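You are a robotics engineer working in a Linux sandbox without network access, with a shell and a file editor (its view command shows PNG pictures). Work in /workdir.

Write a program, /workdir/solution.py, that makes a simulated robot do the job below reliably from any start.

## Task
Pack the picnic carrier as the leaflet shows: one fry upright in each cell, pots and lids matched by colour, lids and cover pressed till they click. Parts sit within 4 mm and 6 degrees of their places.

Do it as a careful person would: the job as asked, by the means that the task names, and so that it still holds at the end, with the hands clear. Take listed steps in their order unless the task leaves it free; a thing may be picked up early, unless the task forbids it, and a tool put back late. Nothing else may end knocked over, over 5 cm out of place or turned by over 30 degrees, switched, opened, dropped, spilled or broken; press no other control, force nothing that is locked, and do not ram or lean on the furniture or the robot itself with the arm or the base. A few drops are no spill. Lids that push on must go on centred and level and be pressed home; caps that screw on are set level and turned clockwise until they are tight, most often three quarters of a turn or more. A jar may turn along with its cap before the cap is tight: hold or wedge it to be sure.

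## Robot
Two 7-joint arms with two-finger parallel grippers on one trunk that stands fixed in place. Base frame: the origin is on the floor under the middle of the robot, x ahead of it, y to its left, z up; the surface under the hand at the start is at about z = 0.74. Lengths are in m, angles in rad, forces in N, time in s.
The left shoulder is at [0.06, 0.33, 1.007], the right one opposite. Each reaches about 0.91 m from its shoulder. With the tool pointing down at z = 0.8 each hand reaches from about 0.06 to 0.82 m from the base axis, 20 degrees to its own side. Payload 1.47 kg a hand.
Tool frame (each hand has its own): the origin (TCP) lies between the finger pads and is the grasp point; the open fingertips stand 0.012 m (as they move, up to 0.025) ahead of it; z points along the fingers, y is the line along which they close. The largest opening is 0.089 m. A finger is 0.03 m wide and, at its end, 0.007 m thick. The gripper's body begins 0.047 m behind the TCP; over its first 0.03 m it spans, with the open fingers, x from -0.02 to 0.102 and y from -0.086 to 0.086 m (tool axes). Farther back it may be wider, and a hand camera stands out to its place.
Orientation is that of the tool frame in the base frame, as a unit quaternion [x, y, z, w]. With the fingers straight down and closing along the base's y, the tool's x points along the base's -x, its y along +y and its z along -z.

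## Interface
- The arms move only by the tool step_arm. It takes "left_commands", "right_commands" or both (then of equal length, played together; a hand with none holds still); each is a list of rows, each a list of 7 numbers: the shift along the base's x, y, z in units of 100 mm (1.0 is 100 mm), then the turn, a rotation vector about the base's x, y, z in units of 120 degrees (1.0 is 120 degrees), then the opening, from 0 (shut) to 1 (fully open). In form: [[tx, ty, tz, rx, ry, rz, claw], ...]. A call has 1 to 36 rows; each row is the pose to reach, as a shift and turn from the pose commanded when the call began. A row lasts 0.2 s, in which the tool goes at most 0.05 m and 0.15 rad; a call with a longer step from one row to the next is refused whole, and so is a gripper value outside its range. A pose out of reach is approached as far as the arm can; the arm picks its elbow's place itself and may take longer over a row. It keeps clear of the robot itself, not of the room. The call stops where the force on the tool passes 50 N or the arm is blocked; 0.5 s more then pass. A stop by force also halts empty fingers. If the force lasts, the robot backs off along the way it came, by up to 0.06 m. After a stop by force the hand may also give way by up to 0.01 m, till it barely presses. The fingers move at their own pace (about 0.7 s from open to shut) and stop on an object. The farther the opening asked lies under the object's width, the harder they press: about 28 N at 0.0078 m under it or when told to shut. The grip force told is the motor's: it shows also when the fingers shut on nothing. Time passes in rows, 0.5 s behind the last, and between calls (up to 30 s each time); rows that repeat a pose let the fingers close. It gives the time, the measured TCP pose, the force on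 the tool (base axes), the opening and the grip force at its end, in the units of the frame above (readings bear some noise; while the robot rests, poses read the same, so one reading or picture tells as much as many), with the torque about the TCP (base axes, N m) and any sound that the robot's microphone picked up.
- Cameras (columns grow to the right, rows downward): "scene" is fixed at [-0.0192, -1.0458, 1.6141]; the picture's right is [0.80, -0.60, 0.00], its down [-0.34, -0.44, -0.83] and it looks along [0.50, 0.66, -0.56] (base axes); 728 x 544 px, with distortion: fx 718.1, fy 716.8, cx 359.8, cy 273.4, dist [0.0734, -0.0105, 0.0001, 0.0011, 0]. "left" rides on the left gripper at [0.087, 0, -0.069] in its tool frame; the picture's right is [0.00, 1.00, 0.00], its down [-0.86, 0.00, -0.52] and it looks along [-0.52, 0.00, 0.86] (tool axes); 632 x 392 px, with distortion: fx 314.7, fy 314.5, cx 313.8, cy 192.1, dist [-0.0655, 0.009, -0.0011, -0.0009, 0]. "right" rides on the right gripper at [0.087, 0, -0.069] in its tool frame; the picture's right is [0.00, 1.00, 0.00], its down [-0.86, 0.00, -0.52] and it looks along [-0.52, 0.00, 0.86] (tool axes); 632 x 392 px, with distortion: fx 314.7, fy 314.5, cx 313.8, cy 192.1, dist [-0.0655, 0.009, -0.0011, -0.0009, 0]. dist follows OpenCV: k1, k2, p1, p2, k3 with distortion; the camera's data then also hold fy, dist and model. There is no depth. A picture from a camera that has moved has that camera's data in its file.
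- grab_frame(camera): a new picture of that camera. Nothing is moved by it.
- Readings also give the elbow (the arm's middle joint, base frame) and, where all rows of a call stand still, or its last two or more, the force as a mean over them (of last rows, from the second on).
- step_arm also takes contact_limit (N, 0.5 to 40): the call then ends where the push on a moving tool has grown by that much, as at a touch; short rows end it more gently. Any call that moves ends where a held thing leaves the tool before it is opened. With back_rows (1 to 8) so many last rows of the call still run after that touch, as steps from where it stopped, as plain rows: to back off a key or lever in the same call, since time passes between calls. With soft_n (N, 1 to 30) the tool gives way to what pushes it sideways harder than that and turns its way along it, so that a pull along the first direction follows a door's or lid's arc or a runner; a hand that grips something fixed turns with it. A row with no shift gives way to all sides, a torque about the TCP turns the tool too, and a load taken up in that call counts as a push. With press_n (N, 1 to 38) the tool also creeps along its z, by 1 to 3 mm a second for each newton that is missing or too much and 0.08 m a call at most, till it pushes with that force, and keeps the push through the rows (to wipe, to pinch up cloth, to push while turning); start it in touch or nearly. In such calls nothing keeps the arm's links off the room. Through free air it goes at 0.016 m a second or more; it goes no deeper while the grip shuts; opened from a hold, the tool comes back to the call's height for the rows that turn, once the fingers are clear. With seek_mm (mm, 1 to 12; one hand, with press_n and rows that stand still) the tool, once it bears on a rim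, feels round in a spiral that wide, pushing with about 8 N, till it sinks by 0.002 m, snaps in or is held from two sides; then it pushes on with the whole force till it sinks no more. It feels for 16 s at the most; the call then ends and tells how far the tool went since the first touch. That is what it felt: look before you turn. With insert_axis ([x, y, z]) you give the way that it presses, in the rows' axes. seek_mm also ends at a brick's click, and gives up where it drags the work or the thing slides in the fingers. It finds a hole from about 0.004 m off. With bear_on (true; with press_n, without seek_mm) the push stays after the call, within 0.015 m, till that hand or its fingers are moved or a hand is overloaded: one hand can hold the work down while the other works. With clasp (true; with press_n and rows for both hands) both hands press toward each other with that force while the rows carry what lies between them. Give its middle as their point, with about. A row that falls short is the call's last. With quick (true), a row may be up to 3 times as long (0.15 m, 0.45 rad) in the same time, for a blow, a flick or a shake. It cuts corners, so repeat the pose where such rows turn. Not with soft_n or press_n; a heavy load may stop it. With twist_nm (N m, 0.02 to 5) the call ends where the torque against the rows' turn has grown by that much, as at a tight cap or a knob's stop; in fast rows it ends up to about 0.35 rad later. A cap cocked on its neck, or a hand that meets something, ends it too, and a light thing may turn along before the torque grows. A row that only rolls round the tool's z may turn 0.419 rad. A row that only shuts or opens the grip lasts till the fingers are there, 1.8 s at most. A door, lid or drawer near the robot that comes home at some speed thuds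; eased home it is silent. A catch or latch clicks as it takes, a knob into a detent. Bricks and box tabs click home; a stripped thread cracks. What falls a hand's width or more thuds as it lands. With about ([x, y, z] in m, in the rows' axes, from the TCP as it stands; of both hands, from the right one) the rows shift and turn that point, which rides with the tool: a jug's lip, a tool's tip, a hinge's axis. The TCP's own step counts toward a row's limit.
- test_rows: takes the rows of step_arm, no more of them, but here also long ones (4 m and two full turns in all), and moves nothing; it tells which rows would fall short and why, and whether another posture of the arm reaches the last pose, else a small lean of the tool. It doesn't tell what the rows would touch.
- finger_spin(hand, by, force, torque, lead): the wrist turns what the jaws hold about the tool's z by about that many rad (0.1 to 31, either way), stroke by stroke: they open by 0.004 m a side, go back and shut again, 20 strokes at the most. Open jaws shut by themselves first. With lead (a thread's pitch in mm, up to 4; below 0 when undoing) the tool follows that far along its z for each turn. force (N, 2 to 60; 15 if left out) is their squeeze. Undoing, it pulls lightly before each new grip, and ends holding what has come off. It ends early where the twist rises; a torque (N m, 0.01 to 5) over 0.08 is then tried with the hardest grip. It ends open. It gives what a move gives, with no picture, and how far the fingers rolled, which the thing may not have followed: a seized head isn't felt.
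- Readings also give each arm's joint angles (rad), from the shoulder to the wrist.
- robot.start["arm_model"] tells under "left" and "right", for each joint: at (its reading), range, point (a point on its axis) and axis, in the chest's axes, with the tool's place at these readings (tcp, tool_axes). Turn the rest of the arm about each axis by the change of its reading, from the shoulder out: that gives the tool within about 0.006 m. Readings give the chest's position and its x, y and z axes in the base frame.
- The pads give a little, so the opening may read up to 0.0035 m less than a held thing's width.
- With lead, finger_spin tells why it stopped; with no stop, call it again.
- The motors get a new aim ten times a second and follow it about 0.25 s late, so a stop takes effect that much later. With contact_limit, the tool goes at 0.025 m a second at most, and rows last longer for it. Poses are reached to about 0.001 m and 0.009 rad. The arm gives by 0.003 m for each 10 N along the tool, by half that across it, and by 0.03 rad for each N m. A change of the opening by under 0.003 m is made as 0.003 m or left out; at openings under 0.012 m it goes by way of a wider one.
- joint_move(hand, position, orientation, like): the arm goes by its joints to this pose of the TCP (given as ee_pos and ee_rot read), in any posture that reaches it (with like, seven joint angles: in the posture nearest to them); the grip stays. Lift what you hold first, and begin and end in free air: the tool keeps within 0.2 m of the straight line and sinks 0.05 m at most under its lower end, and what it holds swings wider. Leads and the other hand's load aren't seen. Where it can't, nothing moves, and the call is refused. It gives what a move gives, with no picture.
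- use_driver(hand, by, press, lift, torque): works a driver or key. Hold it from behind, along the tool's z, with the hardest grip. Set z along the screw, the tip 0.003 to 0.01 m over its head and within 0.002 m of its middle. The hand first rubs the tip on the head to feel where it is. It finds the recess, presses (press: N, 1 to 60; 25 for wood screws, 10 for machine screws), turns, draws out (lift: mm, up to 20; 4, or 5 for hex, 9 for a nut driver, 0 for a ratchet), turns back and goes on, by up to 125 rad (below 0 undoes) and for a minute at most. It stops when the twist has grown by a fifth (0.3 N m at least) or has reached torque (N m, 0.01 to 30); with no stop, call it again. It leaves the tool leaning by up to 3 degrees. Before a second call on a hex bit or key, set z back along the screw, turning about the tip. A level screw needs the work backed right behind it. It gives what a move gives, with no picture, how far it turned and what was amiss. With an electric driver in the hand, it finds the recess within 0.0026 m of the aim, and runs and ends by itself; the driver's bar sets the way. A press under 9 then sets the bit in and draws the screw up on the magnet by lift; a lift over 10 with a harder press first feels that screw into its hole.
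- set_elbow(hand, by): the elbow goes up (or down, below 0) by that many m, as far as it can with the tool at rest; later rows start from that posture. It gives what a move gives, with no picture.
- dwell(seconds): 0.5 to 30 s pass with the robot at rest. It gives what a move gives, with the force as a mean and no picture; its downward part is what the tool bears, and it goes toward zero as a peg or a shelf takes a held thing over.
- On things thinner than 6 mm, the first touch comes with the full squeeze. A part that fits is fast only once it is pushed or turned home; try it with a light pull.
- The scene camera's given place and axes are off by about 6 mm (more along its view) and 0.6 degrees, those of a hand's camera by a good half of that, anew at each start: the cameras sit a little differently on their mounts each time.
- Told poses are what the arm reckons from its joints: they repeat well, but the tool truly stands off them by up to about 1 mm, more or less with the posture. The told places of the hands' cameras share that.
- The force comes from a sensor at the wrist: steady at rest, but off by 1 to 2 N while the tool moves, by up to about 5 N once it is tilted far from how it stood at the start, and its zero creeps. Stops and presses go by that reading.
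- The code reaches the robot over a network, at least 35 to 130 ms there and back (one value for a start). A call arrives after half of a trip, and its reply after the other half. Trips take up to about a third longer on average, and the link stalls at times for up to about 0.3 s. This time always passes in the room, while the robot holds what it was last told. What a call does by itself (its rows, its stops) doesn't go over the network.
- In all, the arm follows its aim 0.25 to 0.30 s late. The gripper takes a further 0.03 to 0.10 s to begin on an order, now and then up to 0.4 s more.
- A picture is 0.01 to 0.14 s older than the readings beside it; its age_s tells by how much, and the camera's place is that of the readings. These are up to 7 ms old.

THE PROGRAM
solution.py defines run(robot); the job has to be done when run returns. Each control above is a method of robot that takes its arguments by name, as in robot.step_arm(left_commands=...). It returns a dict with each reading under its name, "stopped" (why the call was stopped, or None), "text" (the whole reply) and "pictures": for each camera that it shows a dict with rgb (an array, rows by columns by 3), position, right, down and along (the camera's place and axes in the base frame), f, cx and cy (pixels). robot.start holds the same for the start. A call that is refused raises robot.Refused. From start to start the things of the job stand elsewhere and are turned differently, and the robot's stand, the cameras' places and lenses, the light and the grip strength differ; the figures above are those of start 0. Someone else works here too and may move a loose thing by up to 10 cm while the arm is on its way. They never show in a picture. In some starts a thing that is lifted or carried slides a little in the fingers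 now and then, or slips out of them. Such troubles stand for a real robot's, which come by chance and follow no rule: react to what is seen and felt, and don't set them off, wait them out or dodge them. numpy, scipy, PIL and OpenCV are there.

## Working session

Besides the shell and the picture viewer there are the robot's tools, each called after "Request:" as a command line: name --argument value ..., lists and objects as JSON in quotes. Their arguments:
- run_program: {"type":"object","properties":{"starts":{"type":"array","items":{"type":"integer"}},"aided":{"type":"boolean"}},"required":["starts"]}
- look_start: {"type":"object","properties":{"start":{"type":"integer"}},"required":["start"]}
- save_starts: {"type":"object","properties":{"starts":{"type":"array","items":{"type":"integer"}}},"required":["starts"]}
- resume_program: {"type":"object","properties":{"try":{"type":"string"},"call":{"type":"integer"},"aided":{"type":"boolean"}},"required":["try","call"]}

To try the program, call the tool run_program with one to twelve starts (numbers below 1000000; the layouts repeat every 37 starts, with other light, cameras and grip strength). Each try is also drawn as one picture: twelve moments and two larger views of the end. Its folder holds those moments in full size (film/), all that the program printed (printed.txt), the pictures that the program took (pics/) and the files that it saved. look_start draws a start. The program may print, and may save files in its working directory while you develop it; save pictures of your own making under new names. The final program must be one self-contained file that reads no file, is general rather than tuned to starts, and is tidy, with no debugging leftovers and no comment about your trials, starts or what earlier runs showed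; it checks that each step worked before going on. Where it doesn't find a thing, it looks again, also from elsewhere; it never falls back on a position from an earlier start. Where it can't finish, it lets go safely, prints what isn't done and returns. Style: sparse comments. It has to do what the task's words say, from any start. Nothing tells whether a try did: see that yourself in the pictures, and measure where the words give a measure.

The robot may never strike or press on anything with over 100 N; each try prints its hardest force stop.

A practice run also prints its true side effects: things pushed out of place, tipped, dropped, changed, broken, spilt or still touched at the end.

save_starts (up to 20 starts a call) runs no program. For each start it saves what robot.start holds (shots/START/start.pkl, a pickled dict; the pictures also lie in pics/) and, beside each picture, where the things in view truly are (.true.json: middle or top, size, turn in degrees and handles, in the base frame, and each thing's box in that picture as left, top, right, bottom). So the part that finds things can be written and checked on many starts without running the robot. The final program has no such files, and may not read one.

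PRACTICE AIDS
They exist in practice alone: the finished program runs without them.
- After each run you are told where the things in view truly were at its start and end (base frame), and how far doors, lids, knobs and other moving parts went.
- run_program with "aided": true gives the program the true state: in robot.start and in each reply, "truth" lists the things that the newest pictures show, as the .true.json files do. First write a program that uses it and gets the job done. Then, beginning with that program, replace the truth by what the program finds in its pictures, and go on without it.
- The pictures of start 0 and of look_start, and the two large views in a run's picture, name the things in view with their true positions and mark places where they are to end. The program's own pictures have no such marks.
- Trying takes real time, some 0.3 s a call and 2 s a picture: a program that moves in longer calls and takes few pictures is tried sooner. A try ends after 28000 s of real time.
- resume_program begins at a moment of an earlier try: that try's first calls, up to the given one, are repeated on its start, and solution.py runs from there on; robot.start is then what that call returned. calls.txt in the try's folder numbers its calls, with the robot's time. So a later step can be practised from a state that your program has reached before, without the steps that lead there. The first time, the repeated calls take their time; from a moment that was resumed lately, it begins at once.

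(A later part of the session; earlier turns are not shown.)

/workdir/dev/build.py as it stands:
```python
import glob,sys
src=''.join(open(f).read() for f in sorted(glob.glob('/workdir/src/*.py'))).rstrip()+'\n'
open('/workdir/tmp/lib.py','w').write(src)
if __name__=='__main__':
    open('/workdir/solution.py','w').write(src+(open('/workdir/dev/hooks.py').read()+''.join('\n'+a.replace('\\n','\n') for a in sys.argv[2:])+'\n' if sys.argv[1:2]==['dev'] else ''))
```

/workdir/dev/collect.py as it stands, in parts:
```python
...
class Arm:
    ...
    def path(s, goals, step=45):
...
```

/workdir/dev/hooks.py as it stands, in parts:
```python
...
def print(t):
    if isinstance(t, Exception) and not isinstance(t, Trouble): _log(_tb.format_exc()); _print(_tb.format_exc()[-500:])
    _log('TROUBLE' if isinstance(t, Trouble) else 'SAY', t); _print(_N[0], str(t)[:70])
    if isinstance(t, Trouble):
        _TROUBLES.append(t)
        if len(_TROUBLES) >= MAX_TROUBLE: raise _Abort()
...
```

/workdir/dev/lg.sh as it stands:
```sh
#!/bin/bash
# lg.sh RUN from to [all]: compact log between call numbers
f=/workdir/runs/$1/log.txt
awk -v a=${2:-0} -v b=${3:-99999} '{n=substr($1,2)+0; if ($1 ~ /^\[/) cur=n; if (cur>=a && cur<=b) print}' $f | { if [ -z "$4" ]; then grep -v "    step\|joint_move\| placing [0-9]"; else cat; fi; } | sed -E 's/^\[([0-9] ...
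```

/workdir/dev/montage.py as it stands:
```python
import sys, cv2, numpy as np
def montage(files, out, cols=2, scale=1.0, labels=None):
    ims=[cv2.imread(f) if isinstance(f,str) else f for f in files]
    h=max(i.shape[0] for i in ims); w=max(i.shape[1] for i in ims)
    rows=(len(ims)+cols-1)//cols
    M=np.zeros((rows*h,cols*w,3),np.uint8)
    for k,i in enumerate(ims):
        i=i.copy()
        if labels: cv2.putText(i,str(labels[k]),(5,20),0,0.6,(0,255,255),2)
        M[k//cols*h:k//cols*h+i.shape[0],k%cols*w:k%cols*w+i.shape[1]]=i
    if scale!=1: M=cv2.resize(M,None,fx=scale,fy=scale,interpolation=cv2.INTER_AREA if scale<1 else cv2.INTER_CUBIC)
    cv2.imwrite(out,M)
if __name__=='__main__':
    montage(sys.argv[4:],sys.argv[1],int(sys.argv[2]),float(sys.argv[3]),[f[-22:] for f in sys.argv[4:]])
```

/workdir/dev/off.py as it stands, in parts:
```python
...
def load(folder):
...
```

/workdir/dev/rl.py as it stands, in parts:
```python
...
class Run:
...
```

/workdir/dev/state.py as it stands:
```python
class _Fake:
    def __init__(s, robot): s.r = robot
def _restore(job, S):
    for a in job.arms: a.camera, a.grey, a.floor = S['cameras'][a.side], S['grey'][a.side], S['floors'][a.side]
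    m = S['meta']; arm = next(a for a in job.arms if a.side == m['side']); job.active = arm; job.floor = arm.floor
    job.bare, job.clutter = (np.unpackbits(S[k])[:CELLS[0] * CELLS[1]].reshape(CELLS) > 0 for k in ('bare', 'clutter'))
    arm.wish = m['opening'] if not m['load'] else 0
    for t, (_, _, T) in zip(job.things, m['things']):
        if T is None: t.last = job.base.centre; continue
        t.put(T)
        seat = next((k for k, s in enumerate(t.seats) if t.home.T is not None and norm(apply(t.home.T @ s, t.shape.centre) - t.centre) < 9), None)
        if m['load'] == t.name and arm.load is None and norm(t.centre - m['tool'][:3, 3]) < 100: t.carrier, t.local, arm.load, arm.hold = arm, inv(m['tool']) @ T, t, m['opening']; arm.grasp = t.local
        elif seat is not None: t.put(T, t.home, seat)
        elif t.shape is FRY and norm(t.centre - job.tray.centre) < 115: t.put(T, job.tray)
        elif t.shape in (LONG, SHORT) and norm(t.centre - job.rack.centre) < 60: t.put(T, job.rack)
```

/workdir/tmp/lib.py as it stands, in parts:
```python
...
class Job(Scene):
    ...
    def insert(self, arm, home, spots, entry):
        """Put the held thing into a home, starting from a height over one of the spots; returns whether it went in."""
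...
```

Request:
run_program --starts '[193,198,201,206,207,208,209,210,211,212,214,217]'

```text
start 193: the program ran to its end; ended at 1109 s after 555 calls; force stops 0; side effects: none; picture: runs/035_start193/film.png
truly, at the start (base frame, m): carrier base middle [0.605, 0.095, 0.754], turned 12.0 degrees; mayonnaise pot middle [0.656, -0.077, 0.761], turned -120.0 degrees; horseradish pot middle [0.499, -0.123, 0.761], turned -136.0 degrees; mustard pot middle [0.584, -0.075, 0.761], turned 90.0 degrees; ice pack middle [0.439, 0.444, 0.771], turned 168.0 degrees; parmesan shaker middle [0.717, -0.148, 0.773], turned -142.0 degrees; fry holder middle [0.471, 0.293, 0.765], turned 12.0 degrees; long divider middle [0.668, 0.283, 0.771], turned -108.0 degrees; short divider middle [0.63, 0.295, 0.771], turned -108.0 degrees; short divider middle [0.591, 0.307, 0.771], turned -108.0 degrees; zucchini fry middle [0.596, 0.51, 0.762], turned -79.0 degrees; zucchini fry middle [0.602, 0.469, 0.762], turned -86.0 degrees; zucchini fry middle [0.609, 0.42, 0.762], turned -80.0 degrees; zucchini fry middle [0.702, 0.529, 0.762], turned -84.0 degrees; zucchini fry middle [0.709, 0.48, 0.762], turned -78.0 degrees; zucchini fry middle [0.716, 0.437, 0.762], turned -82.0 degrees
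truly, at the end (base frame, m): carrier base middle [0.609, 0.096, 0.754], turned 12.0 degrees; mustard pot middle [0.655, 0.144, 0.767], turned 117.0 degrees; ice pack middle [0.663, 0.105, 0.777], turned 12.0 degrees; parmesan shaker middle [0.671, 0.068, 0.779], turned -130.0 degrees; fry holder middle [0.586, 0.063, 0.771], turned 11.0 degrees; long divider middle [0.586, 0.063, 0.775], turned -169.0 degrees; short divider middle [0.569, 0.06, 0.775], turned 101.0 degrees; short divider middle [0.602, 0.066, 0.775], turned -79.0 degrees; zucchini fry middle [0.582, 0.08, 0.788], turned 11.0 degrees; zucchini fry middle [0.589, 0.048, 0.788], turned -170.0 degrees; zucchini fry middle [0.557, 0.04, 0.788], turned 101.0 degrees; zucchini fry middle [0.55, 0.073, 0.788], turned 101.0 degrees; zucchini fry middle [0.615, 0.083, 0.788], turned 12.0 degrees; zucchini fry middle [0.621, 0.054, 0.788], turned 12.0 degrees; white pot lid middle [0.548, 0.121, 0.786], turned 119.0 degrees; purple pot lid middle [0.601, 0.132, 0.786], turned 168.0 degrees
555 the carrier is packed

start 198: the program ran to its end; ended at 1038 s after 546 calls; force stops 0; side effects: none; picture: runs/035_start198/film.png
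truly, at the start (base frame, m): carrier base middle [0.612, 0.077, 0.754], turned -16.0 degrees; mayonnaise pot middle [0.618, -0.196, 0.761], turned -89.0 degrees; horseradish pot middle [0.505, -0.308, 0.761], turned -104.0 degrees; mustard pot middle [0.722, -0.097, 0.761], turned 115.0 degrees; ice pack middle [0.504, 0.351, 0.771], turned 65.0 degrees; parmesan shaker middle [0.765, 0.084, 0.773], turned 116.0 degrees; fry holder middle [0.529, 0.246, 0.765], turned 35.0 degrees; long divider middle [0.729, 0.273, 0.771], turned -84.0 degrees; short divider middle [0.69, 0.269, 0.771], turned -84.0 degrees; short divider middle [0.65, 0.265, 0.771], turned -84.0 degrees; zucchini fry middle [0.657, 0.483, 0.762], turned -93.0 degrees; zucchini fry middle [0.652, 0.442, 0.762], turned -100.0 degrees; zucchini fry middle [0.647, 0.393, 0.762], turned -94.0 degrees; zucchini fry middle [0.764, 0.475, 0.762], turned -98.0 degrees; zucchini fry middle [0.759, 0.426, 0.762], turned -92.0 degrees; zucchini fry middle [0.755, 0.383, 0.762], turned -96.0 degrees
truly, at the end (base frame, m): carrier base middle [0.618, 0.079, 0.754], turned -16.0 degrees; mayonnaise pot middle [0.576, 0.13, 0.767], turned -60.0 degrees; horseradish pot middle [0.628, 0.115, 0.767], turned -91.0 degrees; mustard pot middle [0.682, 0.1, 0.767], turned 175.0 degrees; ice pack middle [0.669, 0.062, 0.777], turned -16.0 degrees; parmesan shaker middle [0.659, 0.026, 0.779], turned 115.0 degrees; fry holder middle [0.582, 0.062, 0.771], turned -16.0 degrees; long divider middle [0.583, 0.062, 0.775], turned 164.0 degrees; short divider middle [0.567, 0.067, 0.775], turned -106.0 degrees; short divider middle [0.598, 0.057, 0.775], turned -106.0 degrees; zucchini fry middle [0.61, 0.036,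 0.788], turned 164.0 degrees; zucchini fry middle [0.587, 0.079, 0.788], turned -15.0 degrees; zucchini fry middle [0.577, 0.046, 0.788], turned 164.0 degrees; zucchini fry middle [0.618, 0.07, 0.788], turned -14.0 degrees; zucchini fry middle [0.555, 0.088, 0.788], turned -15.0 degrees; zucchini fry middle [0.546, 0.055, 0.788], turned 165.0 degrees
546 the carrier is packed

start 201: the program ran to its end; ended at 1098 s after 571 calls; force stops 0; side effects: none; picture: runs/035_start201/film.png
truly, at the start (base frame, m): carrier base middle [0.589, 0.091, 0.754], turned -83.0 degrees; mayonnaise pot middle [0.446, -0.07, 0.761], turned -71.0 degrees; horseradish pot middle [0.565, -0.202, 0.761], turned 123.0 degrees; mustard pot middle [0.631, -0.071, 0.761], turned -151.0 degrees; ice pack middle [0.456, 0.407, 0.771], turned 41.0 degrees; parmesan shaker middle [0.744, 0.083, 0.773], turned -157.0 degrees; fry holder middle [0.494, 0.263, 0.765], turned 91.0 degrees; long divider middle [0.696, 0.283, 0.771], turned -85.0 degrees; short divider middle [0.656, 0.279, 0.771], turned -85.0 degrees; short divider middle [0.616, 0.276, 0.771], turned -85.0 degrees; zucchini fry middle [0.624, 0.524, 0.762], turned -108.0 degrees; zucchini fry middle [0.609, 0.486, 0.762], turned -115.0 degrees; zucchini fry middle [0.591, 0.439, 0.762], turned -109.0 degrees; zucchini fry middle [0.726, 0.488, 0.762], turned -113.0 degrees; zucchini fry middle [0.708, 0.442, 0.762], turned -107.0 degrees; zucchini fry middle [0.692, 0.401, 0.762], turned -111.0 degrees
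truly, at the end (base frame, m): carrier base middle [0.597, 0.089, 0.754], turned -83.0 degrees; mayonnaise pot middle [0.626, 0.148, 0.767], turned -50.0 degrees; horseradish pot middle [0.633, 0.093, 0.767], turned 130.0 degrees; mustard pot middle [0.639, 0.039, 0.767], turned -144.0 degrees; ice pack middle [0.6, 0.035, 0.777], turned 97.0 degrees; parmesan shaker middle [0.563, 0.031, 0.779], turned -165.0 degrees; fry holder middle [0.567, 0.116, 0.771], turned -83.0 degrees; long divider middle [0.567, 0.115, 0.775], turned -83.0 degrees; short divider middle [0.565, 0.132, 0.775], turned 7.0 degrees; short divider middle [0.569, 0.099, 0.775], turned -173.0 degrees; zucchini fry middle [0.583, 0.117, 0.788], turned 6.0 degrees; zucchini fry middle [0.547, 0.145, 0.788], turned -173.0 degrees; zucchini fry middle [0.55, 0.113, 0.788], turned -174.0 degrees; zucchini fry middle [0.585, 0.086, 0.788], turned 8.0 degrees; zucchini fry middle [0.579, 0.152, 0.788], turned 7.0 degrees; zucchini fry middle [0.554, 0.08, 0.788], turned 97.0 degrees
571 the carrier is packed

start 206: the program ran to its end; ended at 1500 s after 775 calls; force stops 0; side effects: none; picture: runs/035_start206/film.png
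truly, at the start (base frame, m): carrier base middle [0.654, -0.039, 0.754], turned 93.0 degrees; mayonnaise pot middle [0.567, -0.188, 0.761], turned 28.0 degrees; horseradish pot middle [0.539, -0.276, 0.761], turned -30.0 degrees; mustard pot middle [0.525, 0.031, 0.761], turned -14.0 degrees; ice pack middle [0.497, 0.289, 0.771], turned 167.0 degrees; parmesan shaker middle [0.634, 0.091, 0.773], turned -90.0 degrees; fry holder middle [0.476, 0.199, 0.765], turned -7.0 degrees; long divider middle [0.663, 0.22, 0.771], turned -73.0 degrees; short divider middle [0.625, 0.208, 0.771], turned -73.0 degrees; short divider middle [0.586, 0.196, 0.771], turned -73.0 degrees; zucchini fry middle [0.632, 0.468, 0.762], turned -83.0 degrees; zucchini fry middle [0.635, 0.427, 0.762], turned -90.0 degrees; zucchini fry middle [0.638, 0.377, 0.762], turned -84.0 degrees; zucchini fry middle [0.74, 0.479, 0.762], turned -88.0 degrees; zucchini fry middle [0.743, 0.429, 0.762], turned -82.0 degrees; zucchini fry middle [0.746, 0.386, 0.762], turned -86.0 degrees
truly, at the end (base frame, m): carrier base middle [0.605, 0.02, 0.754], turned 95.0 degrees; mayonnaise pot middle [0.573, -0.038, 0.767], turned 32.0 degrees; horseradish pot middle [0.569, 0.017, 0.767], turned -9.0 degrees; mustard pot middle [0.565, 0.072, 0.767], turned -25.0 degrees; ice pack middle [0.604, 0.073, 0.777], turned 95.0 degrees; parmesan shaker middle [0.642, 0.077, 0.779], turned -115.0 degrees; fry holder middle [0.636, -0.008, 0.771], turned 95.0 degrees; long divider middle [0.636, -0.009, 0.775], turned -85.0 degrees; short divider middle [0.635, 0.008, 0.775], turned 5.0 degrees; short divider middle [0.637, -0.025, 0.775], turned 6.0 degrees; zucchini fry middle [0.653, -0.006, 0.788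], turned 5.0 degrees; zucchini fry middle [0.649, 0.029, 0.788], turned 5.0 degrees; zucchini fry middle [0.617, 0.023, 0.788], turned 5.0 degrees; zucchini fry middle [0.622, -0.042, 0.788], turned 95.0 degrees; zucchini fry middle [0.619, -0.012, 0.788], turned 2.0 degrees; zucchini fry middle [0.654, -0.038, 0.788], turned 106.0 degrees
228 the ice pack left the fingers
429 the left arm did not get there. 
463 the fry left the fingers
543 the grip on the fry missed
617 the grip on the fry missed
629 the grip on the fry missed
645 the fry left the fingers
775 the carrier is packed

start 207: the program ran to its end; ended at 1034 s after 562 calls; force stops 0; side effects: none; picture: runs/035_start207/film.png
truly, at the start (base frame, m): carrier base middle [0.57, 0.005, 0.754], turned 2.0 degrees; mayonnaise pot middle [0.626, -0.243, 0.761], turned 55.0 degrees; horseradish pot middle [0.594, -0.396, 0.761], turned 106.0 degrees; mustard pot middle [0.656, -0.124, 0.761], turned -79.0 degrees; ice pack middle [0.466, 0.373, 0.771], turned 118.0 degrees; parmesan shaker middle [0.789, -0.086, 0.773], turned 172.0 degrees; fry holder middle [0.551, 0.224, 0.765], turned -98.0 degrees; long divider middle [0.711, 0.217, 0.771], turned -85.0 degrees; short divider middle [0.671, 0.214, 0.771], turned -85.0 degrees; short divider middle [0.631, 0.21, 0.771], turned -85.0 degrees; zucchini fry middle [0.611, 0.479, 0.762], turned -109.0 degrees; zucchini fry middle [0.596, 0.44, 0.762], turned -116.0 degrees; zucchini fry middle [0.577, 0.394, 0.762], turned -110.0 degrees; zucchini fry middle [0.713, 0.442, 0.762], turned -114.0 degrees; zucchini fry middle [0.694, 0.395, 0.762], turned -108.0 degrees; zucchini fry middle [0.678, 0.355, 0.762], turned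 -112.0 degrees
truly, at the end (base frame, m): carrier base middle [0.575, 0.009, 0.754], turned 2.0 degrees; mustard pot middle [0.629, 0.047, 0.767], turned -166.0 degrees; ice pack middle [0.629, 0.007, 0.777], turned 2.0 degrees; parmesan shaker middle [0.63, -0.029, 0.779], turned -171.0 degrees; fry holder middle [0.546, -0.02, 0.771], turned -178.0 degrees; long divider middle [0.546, -0.02, 0.775], turned -178.0 degrees; short divider middle [0.563, -0.02, 0.775], turned -88.0 degrees; short divider middle [0.53, -0.02, 0.775], turned -88.0 degrees; zucchini fry middle [0.514, -0.006, 0.788], turned -91.0 degrees; zucchini fry middle [0.547, -0.005, 0.788], turned -178.0 degrees; zucchini fry middle [0.546, -0.037, 0.788], turned -178.0 degrees; zucchini fry middle [0.58, -0.036, 0.788], turned 1.0 degrees; zucchini fry middle [0.516, -0.037, 0.788], turned 92.0 degrees; zucchini fry middle [0.579, -0.005, 0.788], turned 2.0 degrees; white pot lid middle [0.519, 0.043, 0.786], turned -6.0 degrees; purple pot lid middle [0.574, 0.046, 0.787], turned -56.0 degrees
249 the holder left the fingers
562 the carrier is packed

start 208: the program ran to its end; ended at 550 s after 248 calls; force stops 0; side effects: none; picture: runs/035_start208/film.png
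truly, at the start (base frame, m): carrier base middle [0.709, -0.048, 0.754], turned -90.0 degrees; mayonnaise pot middle [0.786, -0.191, 0.761], turned -88.0 degrees; horseradish pot middle [0.739, -0.362, 0.761], turned -166.0 degrees; mustard pot middle [0.611, -0.23, 0.761], turned 2.0 degrees; ice pack middle [0.571, 0.257, 0.771], turned 66.0 degrees; parmesan shaker middle [0.535, -0.051, 0.773], turned 10.0 degrees; fry holder middle [0.554, 0.094, 0.765], turned -65.0 degrees; long divider middle [0.747, 0.134, 0.771], turned -97.0 degrees; short divider middle [0.707, 0.139, 0.771], turned -97.0 degrees; short divider middle [0.667, 0.144, 0.771], turned -97.0 degrees; zucchini fry middle [0.675, 0.334, 0.762], turned -81.0 degrees; zucchini fry middle [0.679, 0.293, 0.762], turned -88.0 degrees; zucchini fry middle [0.684, 0.243, 0.762], turned -82.0 degrees; zucchini fry middle [0.782, 0.348, 0.762], turned -86.0 degrees; zucchini fry middle [0.787, 0.298, 0.762], turned -80.0 degrees; zucchini fry middle [0.791, 0.255, 0.762], turned -84.0 degrees
truly, at the end (base frame, m): carrier base middle [0.709, -0.048, 0.754], turned -90.0 degrees; mayonnaise pot middle [0.746, 0.006, 0.767], turned -103.0 degrees; horseradish pot middle [0.746, -0.048, 0.767], turned -106.0 degrees; mustard pot middle [0.746, -0.103, 0.767], turned 18.0 degrees; ice pack middle [0.571, 0.257, 0.771], turned 66.0 degrees; parmesan shaker middle [0.535, -0.051, 0.773], turned 10.0 degrees; fry holder middle [0.554, 0.094, 0.765], turned -65.0 degrees; long divider middle [0.747, 0.134, 0.771], turned -97.0 degrees; short divider middle [0.707, 0.139, 0.771], turned -97.0 degrees; short divider middle [0.667, 0.144, 0.771], turned -97.0 degrees; zucchini fry middle [0.675, 0.334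, 0.762], turned -81.0 degrees; zucchini fry middle [0.679, 0.293, 0.762], turned -88.0 degrees; zucchini fry middle [0.684, 0.243, 0.762], turned -82.0 degrees; zucchini fry middle [0.782, 0.348, 0.762], turned -86.0 degrees; zucchini fry middle [0.787, 0.298, 0.762], turned -80.0 degrees; zucchini fry middle [0.791, 0.255, 0.762], turned -84.0 degrees
131 the white lid cannot be reached
144 the white lid cannot be reached
154 the white lid cannot be reached
164 the white lid cannot be reached
174 the white lid cannot be reached
184 the white lid cannot be reached
194 the white lid cannot be reached
204 the white lid cannot be reached
214 the white lid cannot be reached
224 the white lid cannot be reached
234 the white lid cannot be reached
244 the white lid cannot be reached
248 not done: white lid, purple lid, yellow lid, shaker, ice pack, holder,

start 209: the program ran to its end; ended at 1500 s after 763 calls; force stops 0; side effects: none; picture: runs/035_start209/film.png
truly, at the start (base frame, m): carrier base middle [0.683, -0.033, 0.754], turned -105.0 degrees; mayonnaise pot middle [0.609, -0.245, 0.761], turned 80.0 degrees; horseradish pot middle [0.594, -0.317, 0.761], turned 23.0 degrees; mustard pot middle [0.522, -0.087, 0.761], turned -59.0 degrees; ice pack middle [0.555, 0.094, 0.771], turned -82.0 degrees; parmesan shaker middle [0.474, -0.012, 0.773], turned 73.0 degrees; fry holder middle [0.572, 0.215, 0.765], turned 177.0 degrees; long divider middle [0.772, 0.185, 0.771], turned -97.0 degrees; short divider middle [0.732, 0.19, 0.771], turned -97.0 degrees; short divider middle [0.693, 0.194, 0.771], turned -97.0 degrees; zucchini fry middle [0.588, 0.419, 0.762], turned -80.0 degrees; zucchini fry middle [0.593, 0.378, 0.762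], turned -87.0 degrees; zucchini fry middle [0.6, 0.328, 0.762], turned -81.0 degrees; zucchini fry middle [0.694, 0.436, 0.762], turned -85.0 degrees; zucchini fry middle [0.701, 0.387, 0.762], turned -79.0 degrees; zucchini fry middle [0.707, 0.344, 0.762], turned -83.0 degrees
truly, at the end (base frame, m): carrier base middle [0.691, -0.03, 0.754], turned -105.0 degrees; mayonnaise pot middle [0.741, 0.014, 0.767], turned 19.0 degrees; mustard pot middle [0.712, -0.092, 0.767], turned -60.0 degrees; ice pack middle [0.673, -0.081, 0.777], turned -105.0 degrees; parmesan shaker middle [0.638, -0.071, 0.779], turned 58.0 degrees; fry holder middle [0.673, 0.007, 0.771], turned 75.0 degrees; long divider middle [0.674, 0.007, 0.775], turned -105.0 degrees; short divider middle [0.678, 0.023, 0.775], turned 165.0 degrees; short divider middle [0.669, -0.009, 0.775], turned 165.0 degrees; zucchini fry middle [0.657, 0.013, 0.788], turned -103.0 degrees; zucchini fry middle [0.666, 0.043, 0.788], turned -15.0 degrees; zucchini fry middle [0.649, -0.022, 0.788], turned 165.0 degrees; zucchini fry middle [0.698, 0.034, 0.788], turned -15.0 degrees; zucchini fry middle [0.681, -0.03, 0.788], turned -15.0 degrees; zucchini fry middle [0.689, 0.001, 0.788], turned -15.0 degrees; white pot lid middle [0.741, 0.014, 0.787], turned 141.0 degrees
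278 the long divider left the fingers
479 the fry is not where it was
668 the fry is not where it was
763 the carrier is packed

start 210: the program ran to its end; ended at 1068 s after 552 calls; force stops 0; side effects: none; picture: runs/035_start210/film.png
truly, at the start (base frame, m): carrier base middle [0.517, -0.104, 0.754], turned -33.0 degrees; mayonnaise pot middle [0.641, -0.304, 0.761], turned -67.0 degrees; horseradish pot middle [0.604, -0.452, 0.761], turned 109.0 degrees; mustard pot middle [0.552, -0.293, 0.761], turned 114.0 degrees; ice pack middle [0.467, 0.192, 0.771], turned -169.0 degrees; parmesan shaker middle [0.675, -0.115, 0.773], turned -154.0 degrees; fry holder middle [0.492, 0.08, 0.765], turned -90.0 degrees; long divider middle [0.648, 0.082, 0.771], turned -92.0 degrees; short divider middle [0.608, 0.083, 0.771], turned -92.0 degrees; short divider middle [0.568, 0.084, 0.771], turned -92.0 degrees; zucchini fry middle [0.631, 0.326, 0.762], turned -104.0 degrees; zucchini fry middle [0.619, 0.287, 0.762], turned -111.0 degrees; zucchini fry middle [0.604, 0.239, 0.762], turned -105.0 degrees; zucchini fry middle [0.735, 0.298, 0.762], turned -109.0 degrees; zucchini fry middle [0.72, 0.25, 0.762], turned -103.0 degrees; zucchini fry middle [0.707, 0.208, 0.762], turned -107.0 degrees
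truly, at the end (base frame, m): carrier base middle [0.521, -0.102, 0.754], turned -34.0 degrees; mayonnaise pot middle [0.496, -0.041, 0.767], turned -41.0 degrees; horseradish pot middle [0.542, -0.071, 0.767], turned 107.0 degrees; mustard pot middle [0.587, -0.102, 0.767], turned 140.0 degrees; ice pack middle [0.565, -0.134, 0.777], turned 147.0 degrees; parmesan shaker middle [0.544, -0.165, 0.779], turned -158.0 degrees; fry holder middle [0.481, -0.108, 0.771], turned 146.0 degrees; long divider middle [0.481, -0.108, 0.775], turned -34.0 degrees; short divider middle [0.468, -0.099, 0.775], turned -124.0 degrees; short divider middle [0.495, -0.117, 0.775], turned -124.0 degrees; zucchini fry middle [0.444, -0.105, 0.788], turned 146.0 degrees; zucchini fry middle [0.491, -0.095, 0.788], turned -34.0 degrees; zucchini fry middle [0.473, -0.122, 0.788], turned 146.0 degrees; zucchini fry middle [0.465, -0.077, 0.788], turned -34.0 degrees; zucchini fry middle [0.517, -0.113, 0.788], turned -34.0 degrees; zucchini fry middle [0.5, -0.139, 0.788], turned 146.0 degrees
552 the carrier is packed

start 211: the program ran to its end; ended at 969 s after 527 calls; force stops 0; side effects: none; picture: runs/035_start211/film.png
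truly, at the start (base frame, m): carrier base middle [0.575, 0.031, 0.754], turned -99.0 degrees; mayonnaise pot middle [0.593, -0.211, 0.761], turned -63.0 degrees; horseradish pot middle [0.635, -0.315, 0.761], turned -75.0 degrees; mustard pot middle [0.588, -0.134, 0.761], turned 112.0 degrees; ice pack middle [0.433, 0.313, 0.771], turned -101.0 degrees; parmesan shaker middle [0.711, -0.005, 0.773], turned 170.0 degrees; fry holder middle [0.518, 0.21, 0.765], turned -1.0 degrees; long divider middle [0.703, 0.21, 0.771], turned -100.0 degrees; short divider middle [0.664, 0.217, 0.771], turned -100.0 degrees; short divider middle [0.625, 0.224, 0.771], turned -100.0 degrees; zucchini fry middle [0.543, 0.435, 0.762], turned -92.0 degrees; zucchini fry middle [0.539, 0.394, 0.762], turned -99.0 degrees; zucchini fry middle [0.535, 0.344, 0.762], turned -93.0 degrees; zucchini fry middle [0.651, 0.43, 0.762], turned -97.0 degrees; zucchini fry middle [0.646, 0.38, 0.762], turned -91.0 degrees; zucchini fry middle [0.643, 0.337, 0.762], turned -95.0 degrees
truly, at the end (base frame, m): carrier base middle [0.585, 0.037, 0.754], turned -99.0 degrees; mayonnaise pot middle [0.631, 0.086, 0.767], turned -42.0 degrees; mustard pot middle [0.614, -0.022, 0.767], turned 118.0 degrees; ice pack middle [0.573, -0.016, 0.777], turned -98.0 degrees; parmesan shaker middle [0.537, -0.01, 0.779], turned 176.0 degrees; fry holder middle [0.563, 0.07, 0.771], turned -99.0 degrees; long divider middle [0.563, 0.071, 0.775], turned -99.0 degrees; short divider middle [0.565, 0.087, 0.775], turned -9.0 degrees; short divider middle [0.561, 0.054, 0.775], turned 171.0 degrees; zucchini fry middle [0.552, 0.103, 0.788], turned 170.0 degrees; zucchini fry middle [0.548, 0.073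, 0.788], turned -99.0 degrees; zucchini fry middle [0.58, 0.067, 0.788], turned -101.0 degrees; zucchini fry middle [0.575, 0.036, 0.788], turned 171.0 degrees; zucchini fry middle [0.585, 0.099, 0.788], turned -8.0 degrees; zucchini fry middle [0.542, 0.041, 0.788], turned 171.0 degrees; white pot lid middle [0.631, 0.086, 0.786], turned 165.0 degrees
527 the carrier is packed

start 212: the program ran to its end; ended at 1100 s after 557 calls; force stops 0; side effects: none; picture: runs/035_start212/film.png
truly, at the start (base frame, m): carrier base middle [0.645, 0.09, 0.754], turned -90.0 degrees; mayonnaise pot middle [0.59, -0.16, 0.761], turned -90.0 degrees; horseradish pot middle [0.678, -0.207, 0.761], turned -178.0 degrees; mustard pot middle [0.709, -0.136, 0.761], turned -24.0 degrees; ice pack middle [0.513, 0.261, 0.771], turned -63.0 degrees; parmesan shaker middle [0.778, 0.056, 0.773], turned -30.0 degrees; fry holder middle [0.497, 0.047, 0.765], turned -21.0 degrees; long divider middle [0.696, 0.252, 0.771], turned -119.0 degrees; short divider middle [0.661, 0.271, 0.771], turned -119.0 degrees; short divider middle [0.626, 0.291, 0.771], turned -119.0 degrees; zucchini fry middle [0.679, 0.497, 0.762], turned -93.0 degrees; zucchini fry middle [0.675, 0.456, 0.762], turned -100.0 degrees; zucchini fry middle [0.67, 0.406, 0.762], turned -94.0 degrees; zucchini fry middle [0.787, 0.49, 0.762], turned -98.0 degrees; zucchini fry middle [0.782, 0.44, 0.762], turned -92.0 degrees; zucchini fry middle [0.777, 0.397, 0.762], turned -96.0 degrees
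truly, at the end (base frame, m): carrier base middle [0.651, 0.088, 0.754], turned -90.0 degrees; mayonnaise pot middle [0.689, 0.143, 0.767], turned -37.0 degrees; horseradish pot middle [0.688, 0.089, 0.767], turned -149.0 degrees; mustard pot middle [0.688, 0.034, 0.767], turned -9.0 degrees; ice pack middle [0.648, 0.034, 0.777], turned -90.0 degrees; parmesan shaker middle [0.61, 0.035, 0.779], turned -30.0 degrees; fry holder middle [0.625, 0.117, 0.771], turned -90.0 degrees; long divider middle [0.625, 0.117, 0.775], turned -90.0 degrees; short divider middle [0.625, 0.134, 0.775], turned 0.0 degrees; short divider middle [0.625, 0.101, 0.775], turned -179.0 degrees; zucchini fry middle [0.609, 0.083, 0.788], turned 179.0 degrees; zucchini fry middle [0.642, 0.149, 0.788], turned 0.0 degrees; zucchini fry middle [0.608, 0.118, 0.788], turned 180.0 degrees; zucchini fry middle [0.641, 0.086, 0.788], turned 179.0 degrees; zucchini fry middle [0.607, 0.151, 0.788], turned -1.0 degrees; zucchini fry middle [0.641, 0.118, 0.788], turned -179.0 degrees
79 the white pot left the fingers
557 the carrier is packed

start 214: the program ran to its end; ended at 1092 s after 568 calls; force stops 0; side effects: none; picture: runs/035_start214/film.png
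truly, at the start (base frame, m): carrier base middle [0.579, -0.084, 0.754], turned 80.0 degrees; mayonnaise pot middle [0.652, -0.328, 0.761], turned 46.0 degrees; horseradish pot middle [0.587, -0.422, 0.761], turned -107.0 degrees; mustard pot middle [0.72, -0.207, 0.761], turned -97.0 degrees; ice pack middle [0.52, 0.236, 0.771], turned -82.0 degrees; parmesan shaker middle [0.515, -0.51, 0.773], turned -4.0 degrees; fry holder middle [0.502, 0.123, 0.765], turned -85.0 degrees; long divider middle [0.692, 0.092, 0.771], turned -83.0 degrees; short divider middle [0.653, 0.087, 0.771], turned -83.0 degrees; short divider middle [0.613, 0.083, 0.771], turned -83.0 degrees; zucchini fry middle [0.631, 0.303, 0.762], turned -69.0 degrees; zucchini fry middle [0.643, 0.264, 0.762], turned -76.0 degrees; zucchini fry middle [0.658, 0.216, 0.762], turned -70.0 degrees; zucchini fry middle [0.732, 0.339, 0.762], turned -74.0 degrees; zucchini fry middle [0.748, 0.292, 0.762], turned -68.0 degrees; zucchini fry middle [0.761, 0.251, 0.762], turned -72.0 degrees
truly, at the end (base frame, m): carrier base middle [0.55, -0.067, 0.754], turned 80.0 degrees; mayonnaise pot middle [0.504, -0.115, 0.767], turned 66.0 degrees; horseradish pot middle [0.513, -0.061, 0.767], turned -70.0 degrees; mustard pot middle [0.523, -0.007, 0.767], turned -77.0 degrees; ice pack middle [0.563, -0.015, 0.777], turned -100.0 degrees; parmesan shaker middle [0.6, -0.021, 0.779], turned 47.0 degrees; fry holder middle [0.572, -0.101, 0.771], turned -100.0 degrees; long divider middle [0.572, -0.101, 0.775], turned -100.0 degrees; short divider middle [0.575, -0.084, 0.775], turned -10.0 degrees; short divider middle [0.569, -0.117, 0.775], turned -10.0 degrees; zucchini fry middle [0.589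, -0.103, 0.788], turned -10.0 degrees; zucchini fry middle [0.594, -0.072, 0.788], turned -11.0 degrees; zucchini fry middle [0.582, -0.137, 0.788], turned 171.0 degrees; zucchini fry middle [0.561, -0.066, 0.788], turned -10.0 degrees; zucchini fry middle [0.556, -0.097, 0.788], turned -10.0 degrees; zucchini fry middle [0.549, -0.13, 0.788], turned 80.0 degrees
96 the grip on the purple pot missed
568 the carrier is packed

start 217: the program ran to its end; ended at 1173 s after 605 calls; force stops 0; side effects: none; picture: runs/035_start217/film.png
truly, at the start (base frame, m): carrier base middle [0.651, -0.026, 0.754], turned 3.0 degrees; mayonnaise pot middle [0.643, -0.25, 0.761], turned 4.0 degrees; horseradish pot middle [0.656, -0.326, 0.761], turned -79.0 degrees; mustard pot middle [0.706, -0.158, 0.761], turned 2.0 degrees; ice pack middle [0.559, 0.263, 0.771], turned -112.0 degrees; parmesan shaker middle [0.591, -0.414, 0.773], turned 171.0 degrees; fry holder middle [0.546, 0.125, 0.765], turned 107.0 degrees; long divider middle [0.75, 0.115, 0.771], turned -86.0 degrees; short divider middle [0.71, 0.112, 0.771], turned -86.0 degrees; short divider middle [0.671, 0.109, 0.771], turned -86.0 degrees; zucchini fry middle [0.724, 0.371, 0.762], turned -111.0 degrees; zucchini fry middle [0.707, 0.333, 0.762], turned -118.0 degrees; zucchini fry middle [0.686, 0.287, 0.762], turned -112.0 degrees; zucchini fry middle [0.824, 0.329, 0.762], turned -116.0 degrees; zucchini fry middle [0.803, 0.283, 0.762], turned -110.0 degrees; zucchini fry middle [0.785, 0.244, 0.762], turned -114.0 degrees
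truly, at the end (base frame, m): carrier base middle [0.658, -0.022, 0.754], turned 3.0 degrees; mayonnaise pot middle [0.601, 0.012, 0.767], turned 22.0 degrees; horseradish pot middle [0.656, 0.015, 0.767], turned -137.0 degrees; mustard pot middle [0.711, 0.018, 0.767], turned 17.0 degrees; ice pack middle [0.712, -0.023, 0.777], turned -177.0 degrees; parmesan shaker middle [0.714, -0.06, 0.779], turned -157.0 degrees; fry holder middle [0.63, -0.051, 0.771], turned 3.0 degrees; long divider middle [0.631, -0.051, 0.775], turned 3.0 degrees; short divider middle [0.614, -0.052, 0.775], turned -87.0 degrees; short divider middle [0.647, -0.051, 0.775], turned -87.0 degrees; zucchini fry middle [0.663, -0.032, 0.788], turned 3.0 degrees; zucchini fry middle [0.631, -0.069, 0.788], turned 2.0 degrees; zucchini fry middle [0.63, -0.036, 0.788], turned 3.0 degrees; zucchini fry middle [0.599, -0.069, 0.788], turned -73.0 degrees; zucchini fry middle [0.664, -0.066, 0.788], turned 4.0 degrees; zucchini fry middle [0.596, -0.036, 0.788], turned 3.0 degrees
468 the fry left the fingers
605 the carrier is packed
```

```bash
cd /workdir; dev/lg.sh 035_start208 118 146 | cut -c1-200 | head -30; echo; dev/lg.sh 035_start217 455 510 | cut -c1-200 | grep -v "placing end" | head -70
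```

```text
118 took w 43.5 q [-0.1 0.4 0.2 2.1 0.2 0.4 -0.8]
122 grip yellowpot q 0.81 d [0.4 0.2 0.1] r [0 0.3 0] 
122 refit BASE q 0.82 d [0 0.1 0] 
123 descend short 0.0
125 grip yellowpot q 0.79 d [0.5 0.2 0.1] r [0 0.3 0] 
125 refit BASE q 0.80 d [0 0.4 0] 
126 descend short 3.2
127 insert True
131 refit BASE q 0.82 d [0 -0.2 0.1] 
131 refit yellowpot q 0.87 d [0.3 -0.1 0] 
131 inspect yellow pot 1.00 local (55.1 37.3 6.0 yaw -30.0 tilt 0.0) 
131 PACKED yellow pot True
131 PACK white lid (804.8 573.1 740.3 yaw 0.1 tilt 0.0)
131 DRAG white lid (804.8 573.1 740.3 yaw 0.1 tilt 0.0)
131 TROUBLE the white lid cannot be reached
132 RECOVER white lid
144 search whitelid 3 14 q 0.36 (908.0 701.5 765.9 yaw 55.0 tilt 90.0)
144 search whitelid 3 14 q 0.61 (912.2 696.5 778.6 yaw 41.6 tilt 110.9)
144 search whitelid 3 14 q 0.66 (921.5 699.3 789.5 yaw 44.4 tilt 110.9)
144 search whitelid 3 14 q 0.67 (929.8 699.0 804.9 yaw 41.1 tilt 110.5)
144 search whitelid 3 14 q 0.66 (925.6 687.0 821.1 yaw 42.5 tilt 110.6)
144 search whitelid 3 14 q 0.63 (924.9 675.0 843.9 yaw 41.4 tilt 110.5)
144 RECOVERED (921.5 699.3 789.5 yaw 44.4 tilt 110.9)
144 DRAG white lid (921.5 699.3 789.5 yaw 44.4 tilt 110.9)
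144 TROUBLE the white lid cannot be reached
145 RECOVER white lid

458 refit BASE q 0.75 d [-1.2 0.4 0.1] r [0 0 0.4] 
458 refit HOLDER q 0.90 d [0.1 0 0] 
458 inspect fry 1.00 local (-33.0 15.6 4.0 yaw 94.5 tilt 0.0) 
458 PACKED fry True
458 STRAIGHT True astray False
458 PACK fry (858.5 315.0 762.5 yaw 154.0 tilt 90.0)
458 plan left cost 15.1 w 19 pick[4.9 lean 45 bear -28 slack 131 open 24] place[6.3 lean -45 bear 128 slack 153 open 24 seat 5 drop 8]
463 refit FRY q 0.62 d [-0.1 0.1 0] 
463 plan left cost 15.1 w 19 pick[4.9 lean 45 bear -28 slack 131 open 24] place[6.4 lean -45 bear 128 slack 153 open 24 seat 5 drop 8]
466 descend short -0.6
467 took w 19.2 q [-0.6 1 0.7 1.7 0 0 -0.9]
468 TROUBLE the fry left the fingers
472 RECOVER fry
483 refit TRAY q 0.76 d [-0.2 0 0.1] 
483 search FRY 3 6 q 0.50 (861.4 309.8 749.7 yaw 152.1 tilt 90.0)
483 search FRY 3 6 q 0.76 (858.9 314.2 760.0 yaw 70.3 tilt 89.5)
483 search FRY 3 6 q 0.80 (858.1 313.5 761.8 yaw 56.5 tilt 90.8)
483 search FRY 3 6 q 0.40 (855.8 314.9 774.9 yaw 155.7 tilt 77.2)
483 search FRY 3 6 q 0.21 (705.9 457.7 794.2 yaw 12.9 tilt 10.0)
483 search FRY 3 6 q 0.23 (742.5 419.4 828.8 yaw -178.8 tilt 90.0)
483 RECOVERED (858.9 314.2 760.0 yaw 70.3 tilt 89.5)
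483 plan left cost 17.1 w 19 pick[7.1 lean 45 bear -31 slack 131 open 24] place[6.0 lean -45 bear 128 slack 153 open 24 seat 5 drop 8]
497 refit TRAY q 0.65 d [0.1 -0.1 0.1] 
497 refit FRY q 0.72 d [-0.4 -0.5 1.2] r [1.2 -1.8 -0.5] 
497 refit FRY q 0.73 d [-0.1 -0.1 0.2] r [1.4 -1 0] 
497 plan left cost 18.4 w 19 pick[8.1 lean 46 bear -30 slack 128 open 24] place[6.4 lean -45 bear 128 slack 153 open 24 seat 5 drop 8]
500 descend short 0.4
501 took w 19.9 q [-0.6 1 0.6 1.6 0.7 0.1 -1.5]
506 grip FRY q 0.66 d [0.5 1.1 0.4] r [-1.2 0 1.2] 
506 refit BASE q 0.85 d [0.3 0.2 0.2] 
506 refit HOLDER q 0.81 d [-0.1 0 0] 
507 descend short -0.1
509 grip FRY q 0.75 d [0.2 1.1 0.2] r [-1.2 0 1.2] 
509 refit BASE q 0.63 d [1.9 -2.1 -0.3] 
509 refit HOLDER q 0.00 d [0 0 0] 
```

```bash
cd /workdir && dev/lg.sh 035_start217 509 530 | cut -c1-200 | head -30; echo; dev/lg.sh 035_start208 0 75 | cut -c1-200 | grep -i "white\|SURVEY"; echo; dev/lg.sh 035_start206 420 740 | cut -c1-160 | grep -v "placing end\|refit\|search\|descend\|grip FRY" | head -90
```

```text
509 grip FRY q 0.75 d [0.2 1.1 0.2] r [-1.2 0 1.2] 
509 refit BASE q 0.63 d [1.9 -2.1 -0.3] 
509 refit HOLDER q 0.00 d [0 0 0] 
511 descend short -0.0
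512 insert True
517 refit BASE q 0.76 d [-1.9 2.3 0.2] r [0 0 -0.3] 
517 refit HOLDER q 0.85 d [-0.2 -0.2 0] 
517 placing end q 0.65
517 placing end q 0.57
517 placing end q 0.55
517 placing end q 0.68
517 placing end q 0.60
517 placing end q 0.62
517 placing end q 0.64
517 placing end q 0.65
517 placing end q 0.68
517 inspect fry 1.00 local (31.3 19.1 4.0 yaw 91.0 tilt 0.0) 
517 PACKED fry True
517 plan left cost 6.6 w 19 pick[1.7 lean -0 bear 41 slack 46 open 28] place[1.5 lean -0 bear 40 slack 49 open 28 seat 5 drop 0]
520 refit BASE q 0.78 d [0 0.1 0.1] 
520 refit HOLDER q 0.85 d [0 -0.1 0] 
520 placing end q 0.65
520 placing end q 0.58
520 placing end q 0.57
520 placing end q 0.69
520 placing end q 0.61
520 placing end q 0.62
520 placing end q 0.62
520 placing end q 0.64
520 placing end q 0.66

67 search whitepot 8 12 q 0.77 (786.6 -189.7 740.4 yaw -0.1 tilt 0.0)
67 search whitelid 8 12 q 0.78 (804.8 573.1 740.3 yaw 0.1 tilt 0.0)
67 SURVEY floors [740.6 740.1] base (709.3 -47.1 740.1 yaw -90.0 tilt 0.2) missing []
67 PACK white pot (786.6 -189.7 740.4 yaw -0.1 tilt 0.0)
75 refit whitepot q 0.79 d [-0.2 0 0.1] 
75 refit whitepot q 0.79 d [0 0 0.1] 

422 plan left cost 8.6 w 19 pick[2.3 lean 45 bear -10 slack 319 open 34] place[3.7 lean -45 bear 121 slack 140 open 28 seat 3 drop 0]
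426 took w 20.1 q [-1.2 1 1.1 2.4 0.6 -0.8 -1.3]
429 TROUBLE the left arm did not get there. 
447 insert True
452 inspect fry 1.00 local (-34.9 17.1 4.0 yaw 0.6 tilt 0.0) 
452 PACKED fry True
452 STRAIGHT True astray False
452 PACK fry (598.6 372.7 763.5 yaw 6.4 tilt 90.0)
452 plan left cost 9.7 w 19 pick[2.3 lean 45 bear 2 slack 320 open 34] place[4.4 lean -45 bear -143 slack 207 open 28 seat 0 drop 4]
456 plan left cost 9.7 w 19 pick[2.3 lean 45 bear 1 slack 320 open 34] place[4.4 lean -45 bear -143 slack 207 open 28 seat 0 drop 4]
457 test: left hand would fall short: row 33, 34, 35 (row 33: joint 7 at its end (1 is at the shoulder); short by 0.0 m and 0.105 rad; another posture of the ar
458 plan left cost 11.3 w 19 pick[4.0 lean 60 bear 1 slack 323 open 34] place[3.8 lean -30 bear 122 slack 156 open 28 seat 2 drop 8]
462 took w 17.1 q [0.2 0.8 -0.3 2.5 0 -1.1 0.2]
463 TROUBLE the fry left the fingers
464 RECOVER fry
475 RECOVERED (612.5 373.2 763.7 yaw 109.6 tilt 90.2)
475 plan left cost 9.7 w 19 pick[2.5 lean 45 bear 9 slack 310 open 34] place[3.9 lean -45 bear -143 slack 208 open 28 seat 0 drop 0]
489 plan left cost 9.9 w 19 pick[2.2 lean 45 bear 9 slack 308 open 34] place[4.5 lean -45 bear -143 slack 208 open 28 seat 0 drop 4]
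490 test: left hand would fall short: row 34, 35, 36 (row 34: joint 7 at its end (1 is at the shoulder); short by 0.0 m and 0.122 rad; another posture of the ar
491 plan left cost 11.2 w 19 pick[3.9 lean 60 bear 9 slack 315 open 34] place[3.7 lean -30 bear 122 slack 156 open 28 seat 2 drop 8]
495 took w 19.5 q [0.9 1.2 -1 2.5 -0.1 -1 1.1]
502 insert True
507 inspect fry 1.00 local (-32.4 -16.2 4.0 yaw 0.7 tilt 0.0) 
507 PACKED fry True
507 STRAIGHT True astray False
507 PACK fry (701.4 476.1 765.0 yaw -51.3 tilt 90.0)
507 plan left cost 10.3 w 19 pick[2.3 lean 45 bear -11 slack 206 open 34] place[5.1 lean -45 bear -140 slack 183 open 28 seat 4 drop 4]
514 plan left cost 10.3 w 19 pick[2.3 lean 45 bear -11 slack 206 open 34] place[5.0 lean -45 bear -140 slack 183 open 28 seat 4 drop 4]
518 took w 19.5 q [-0.7 0.8 0.6 2 0.4 -0.4 -0.8]
526 insert True
531 inspect fry 1.00 local (32.8 -15.6 4.0 yaw 91.4 tilt 0.0) 
531 PACKED fry True
531 STRAIGHT True astray False
531 PACK fry (704.4 422.2 765.0 yaw 152.2 tilt 90.0)
531 plan left cost 11.9 w 19 pick[5.6 lean 60 bear -0 slack 225 open 28] place[3.1 lean -30 bear 125 slack 140 open 28 seat 0 drop 8]
538 plan left cost 11.9 w 19 pick[5.6 lean 60 bear -0 slack 226 open 28] place[3.1 lean -30 bear 125 slack 140 open 28 seat 0 drop 8]
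543 TROUBLE the grip on the fry missed
544 RECOVER fry
556 RECOVERED (711.0 422.8 763.3 yaw -78.8 tilt 90.1)
556 plan left cost 12.1 w 19 pick[4.1 lean 45 bear 4 slack 217 open 28] place[4.1 lean -45 bear 125 slack 161 open 28 seat 0 drop 8]
570 plan left cost 12.1 w 19 pick[3.8 lean 45 bear 4 slack 218 open 28] place[4.3 lean -45 bear 125 slack 161 open 28 seat 0 drop 8]
574 took w 18.3 q [0 0.7 -0.2 2.1 -0.1 -0.4 0.2]
586 insert True
591 inspect fry 1.00 local (-3.5 -16.1 4.0 yaw 0.8 tilt 0.0) 
591 PACKED fry True
591 plan left cost 10.4 w 19 pick[4.7 lean -0 bear 37 slack 78 open 24] place[1.7 lean -0 bear 37 slack 76 open 24 seat 0 drop 0]
594 plan left cost 10.9 w 19 pick[6.7 lean -0 bear -54 slack 68 open 28] place[0.7 lean 0 bear -54 slack 67 open 28 seat 0 drop 0]
598 took w 20.1 q [0.1 0.8 0.6 1.3 -0.5 1.1 -0.7]
604 insert True
604 PACK fry (617.3 -9.2 752.9 yaw -85.2 tilt 0.0)
608 inspect fry 1.00 local (2.6 -17.7 4.0 yaw 2.9 tilt 0.0) 
608 PACKED fry True
608 plan left cost 8.8 w 19 pick[4.7 lean -0 bear 39 slack 66 open 24] place[0.7 lean 0 bear -54 slack 66 open 28 seat 0 drop 0]
612 plan left cost 8.8 w 19 pick[4.7 lean -0 bear 39 slack 66 open 24] place[0.7 lean -0 bear -54 slack 66 open 28 seat 0 drop 0]
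617 TROUBLE the grip on the fry missed
618 PACK fry (616.0 -11.7 752.8 yaw -83.1 tilt 0.0)
621 inspect fry 1.00 local (2.7 -17.1 4.0 yaw 4.4 tilt 0.0) 
621 PACKED fry True
621 plan left cost 8.8 w 19 pick[4.7 lean -0 bear 41 slack 65 open 24] place[0.7 lean 0 bear -54 slack 66 open 28 seat 0 drop 0]
624 plan left cost 8.8 w 19 pick[4.7 lean -0 bear 42 slack 65 open 24] place[0.7 lean -0 bear -54 slack 66 open 28 seat 0 drop 0]
629 TROUBLE the grip on the fry missed
630 PACK fry (616.5 -11.7 752.8 yaw -79.3 tilt 0.0)
633 inspect fry 1.00 local (3.7 -15.9 4.0 yaw 2.5 tilt 0.0) 
633 PACKED fry True
633 STRAIGHT True astray True
633 PACK fry (708.3 381.8 765.0 yaw 15.9 tilt 90.0)
633 plan left cost 13.9 w 19 pick[3.9 lean 45 bear 1 slack 225 open 28] place[6.1 lean -45 bear -142 slack 156 open 28 seat 5 drop 8]
637 plan left cost 13.9 w 19 pick[3.9 lean 45 bear -0 slack 227 open 28] place[6.1 lean -45 bear -142 slack 156 open 28 seat 5 drop 8]
638 test: left hand would fall short: row 33, 34, 35 (row 33: joint 7 at its end (1 is at the shoulder); short by 0.001 m and 0.192 rad; another posture of the 
639 plan left cost 16.1 w 19 pick[3.9 lean 45 bear -0 slack 227 open 28] place[8.4 lean -45 bear 126 slack 118 open 28 seat 5 drop 8]
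643 took w 17.1 q [0.1 0.7 -0.2 2.1 -0.3 -0.5 0.4]
645 TROUBLE the fry left the fingers
646 RECOVER fry
656 RECOVERED (698.0 377.1 763.5 yaw -81.7 tilt 90.3)
656 plan left cost 16.9 w 19 pick[7.1 lean 45 bear 6 slack 234 open 24] place[5.9 lean -45 bear -142 slack 156 open 28 seat 5 drop 8]
670 plan left cost 16.8 w 19 pick[6.8 lean 45 bear 6 slack 235 open 24] place[6.1 lean -45 bear -142 slack 156 open 28 seat 5 drop 8]
671 test: left hand would fall short: row 33, 34, 35 (row 33: joint 7 at its end (1 is at the shoulder); short by 0.0 m and 0.192 rad; another posture of the ar
672 plan left cost 19.1 w 19 pick[6.8 lean 45 bear 6 slack 235 open 24] place[8.4 lean -45 bear 126 slack 118 open 28 seat 5 drop 8]
676 took w 19.2 q [0.4 0.8 -0.7 2.1 -0.5 -0.5 0.8]
686 insert True
691 inspect fry 1.00 local (30.3 15.4 4.0 yaw -0.0 tilt 0.0) 
691 PACKED fry True
691 plan right cost 9.5 w 19 pick[3.7 lean -0 bear -21 slack 61 open 28] place[1.5 lean -0 bear -21 slack 61 open 28 seat 5 drop 0]
699 plan right cost 9.5 w 19 pick[4.7 lean -0 bear -22 slack 59 open 24] place[1.5 lean 0 bear -21 slack 59 open 28 seat 5 drop 0]
703 took w 19.5 q [0.3 0.8 0.2 1.3 -0.2 1.1 0.5]
709 insert True
709 PACK fry (653.8 -41.7 749.8 yaw -84.9 tilt 0.0)
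713 inspect fry 1.00 local (30.7 16.7 4.0 yaw -3.3 tilt 0.0) 
713 PACKED fry True
713 STRAIGHT True astray False
```

```bash
cd /workdir && python - <<'EOF'
import sys; sys.path.insert(0,'dev')
from rl import *
R=Run('035_start208'); ns=[n for n in sorted(R.meta) if n<70]; print(ns)
EOF
python dev/rl.py 035_start208 3 500 $(python - <<'EOF'
import pickle
D=pickle.load(open('/workdir/runs/035_start208/dev.pkl','rb')); ns=[m['n'] for m in D['meta']][:8]; print(*ns, 137)
EOF
)
```

```text
[7, 10, 13, 16, 21, 24, 27, 30, 36, 39, 42, 45, 48, 55, 58, 61, 64, 67]
```

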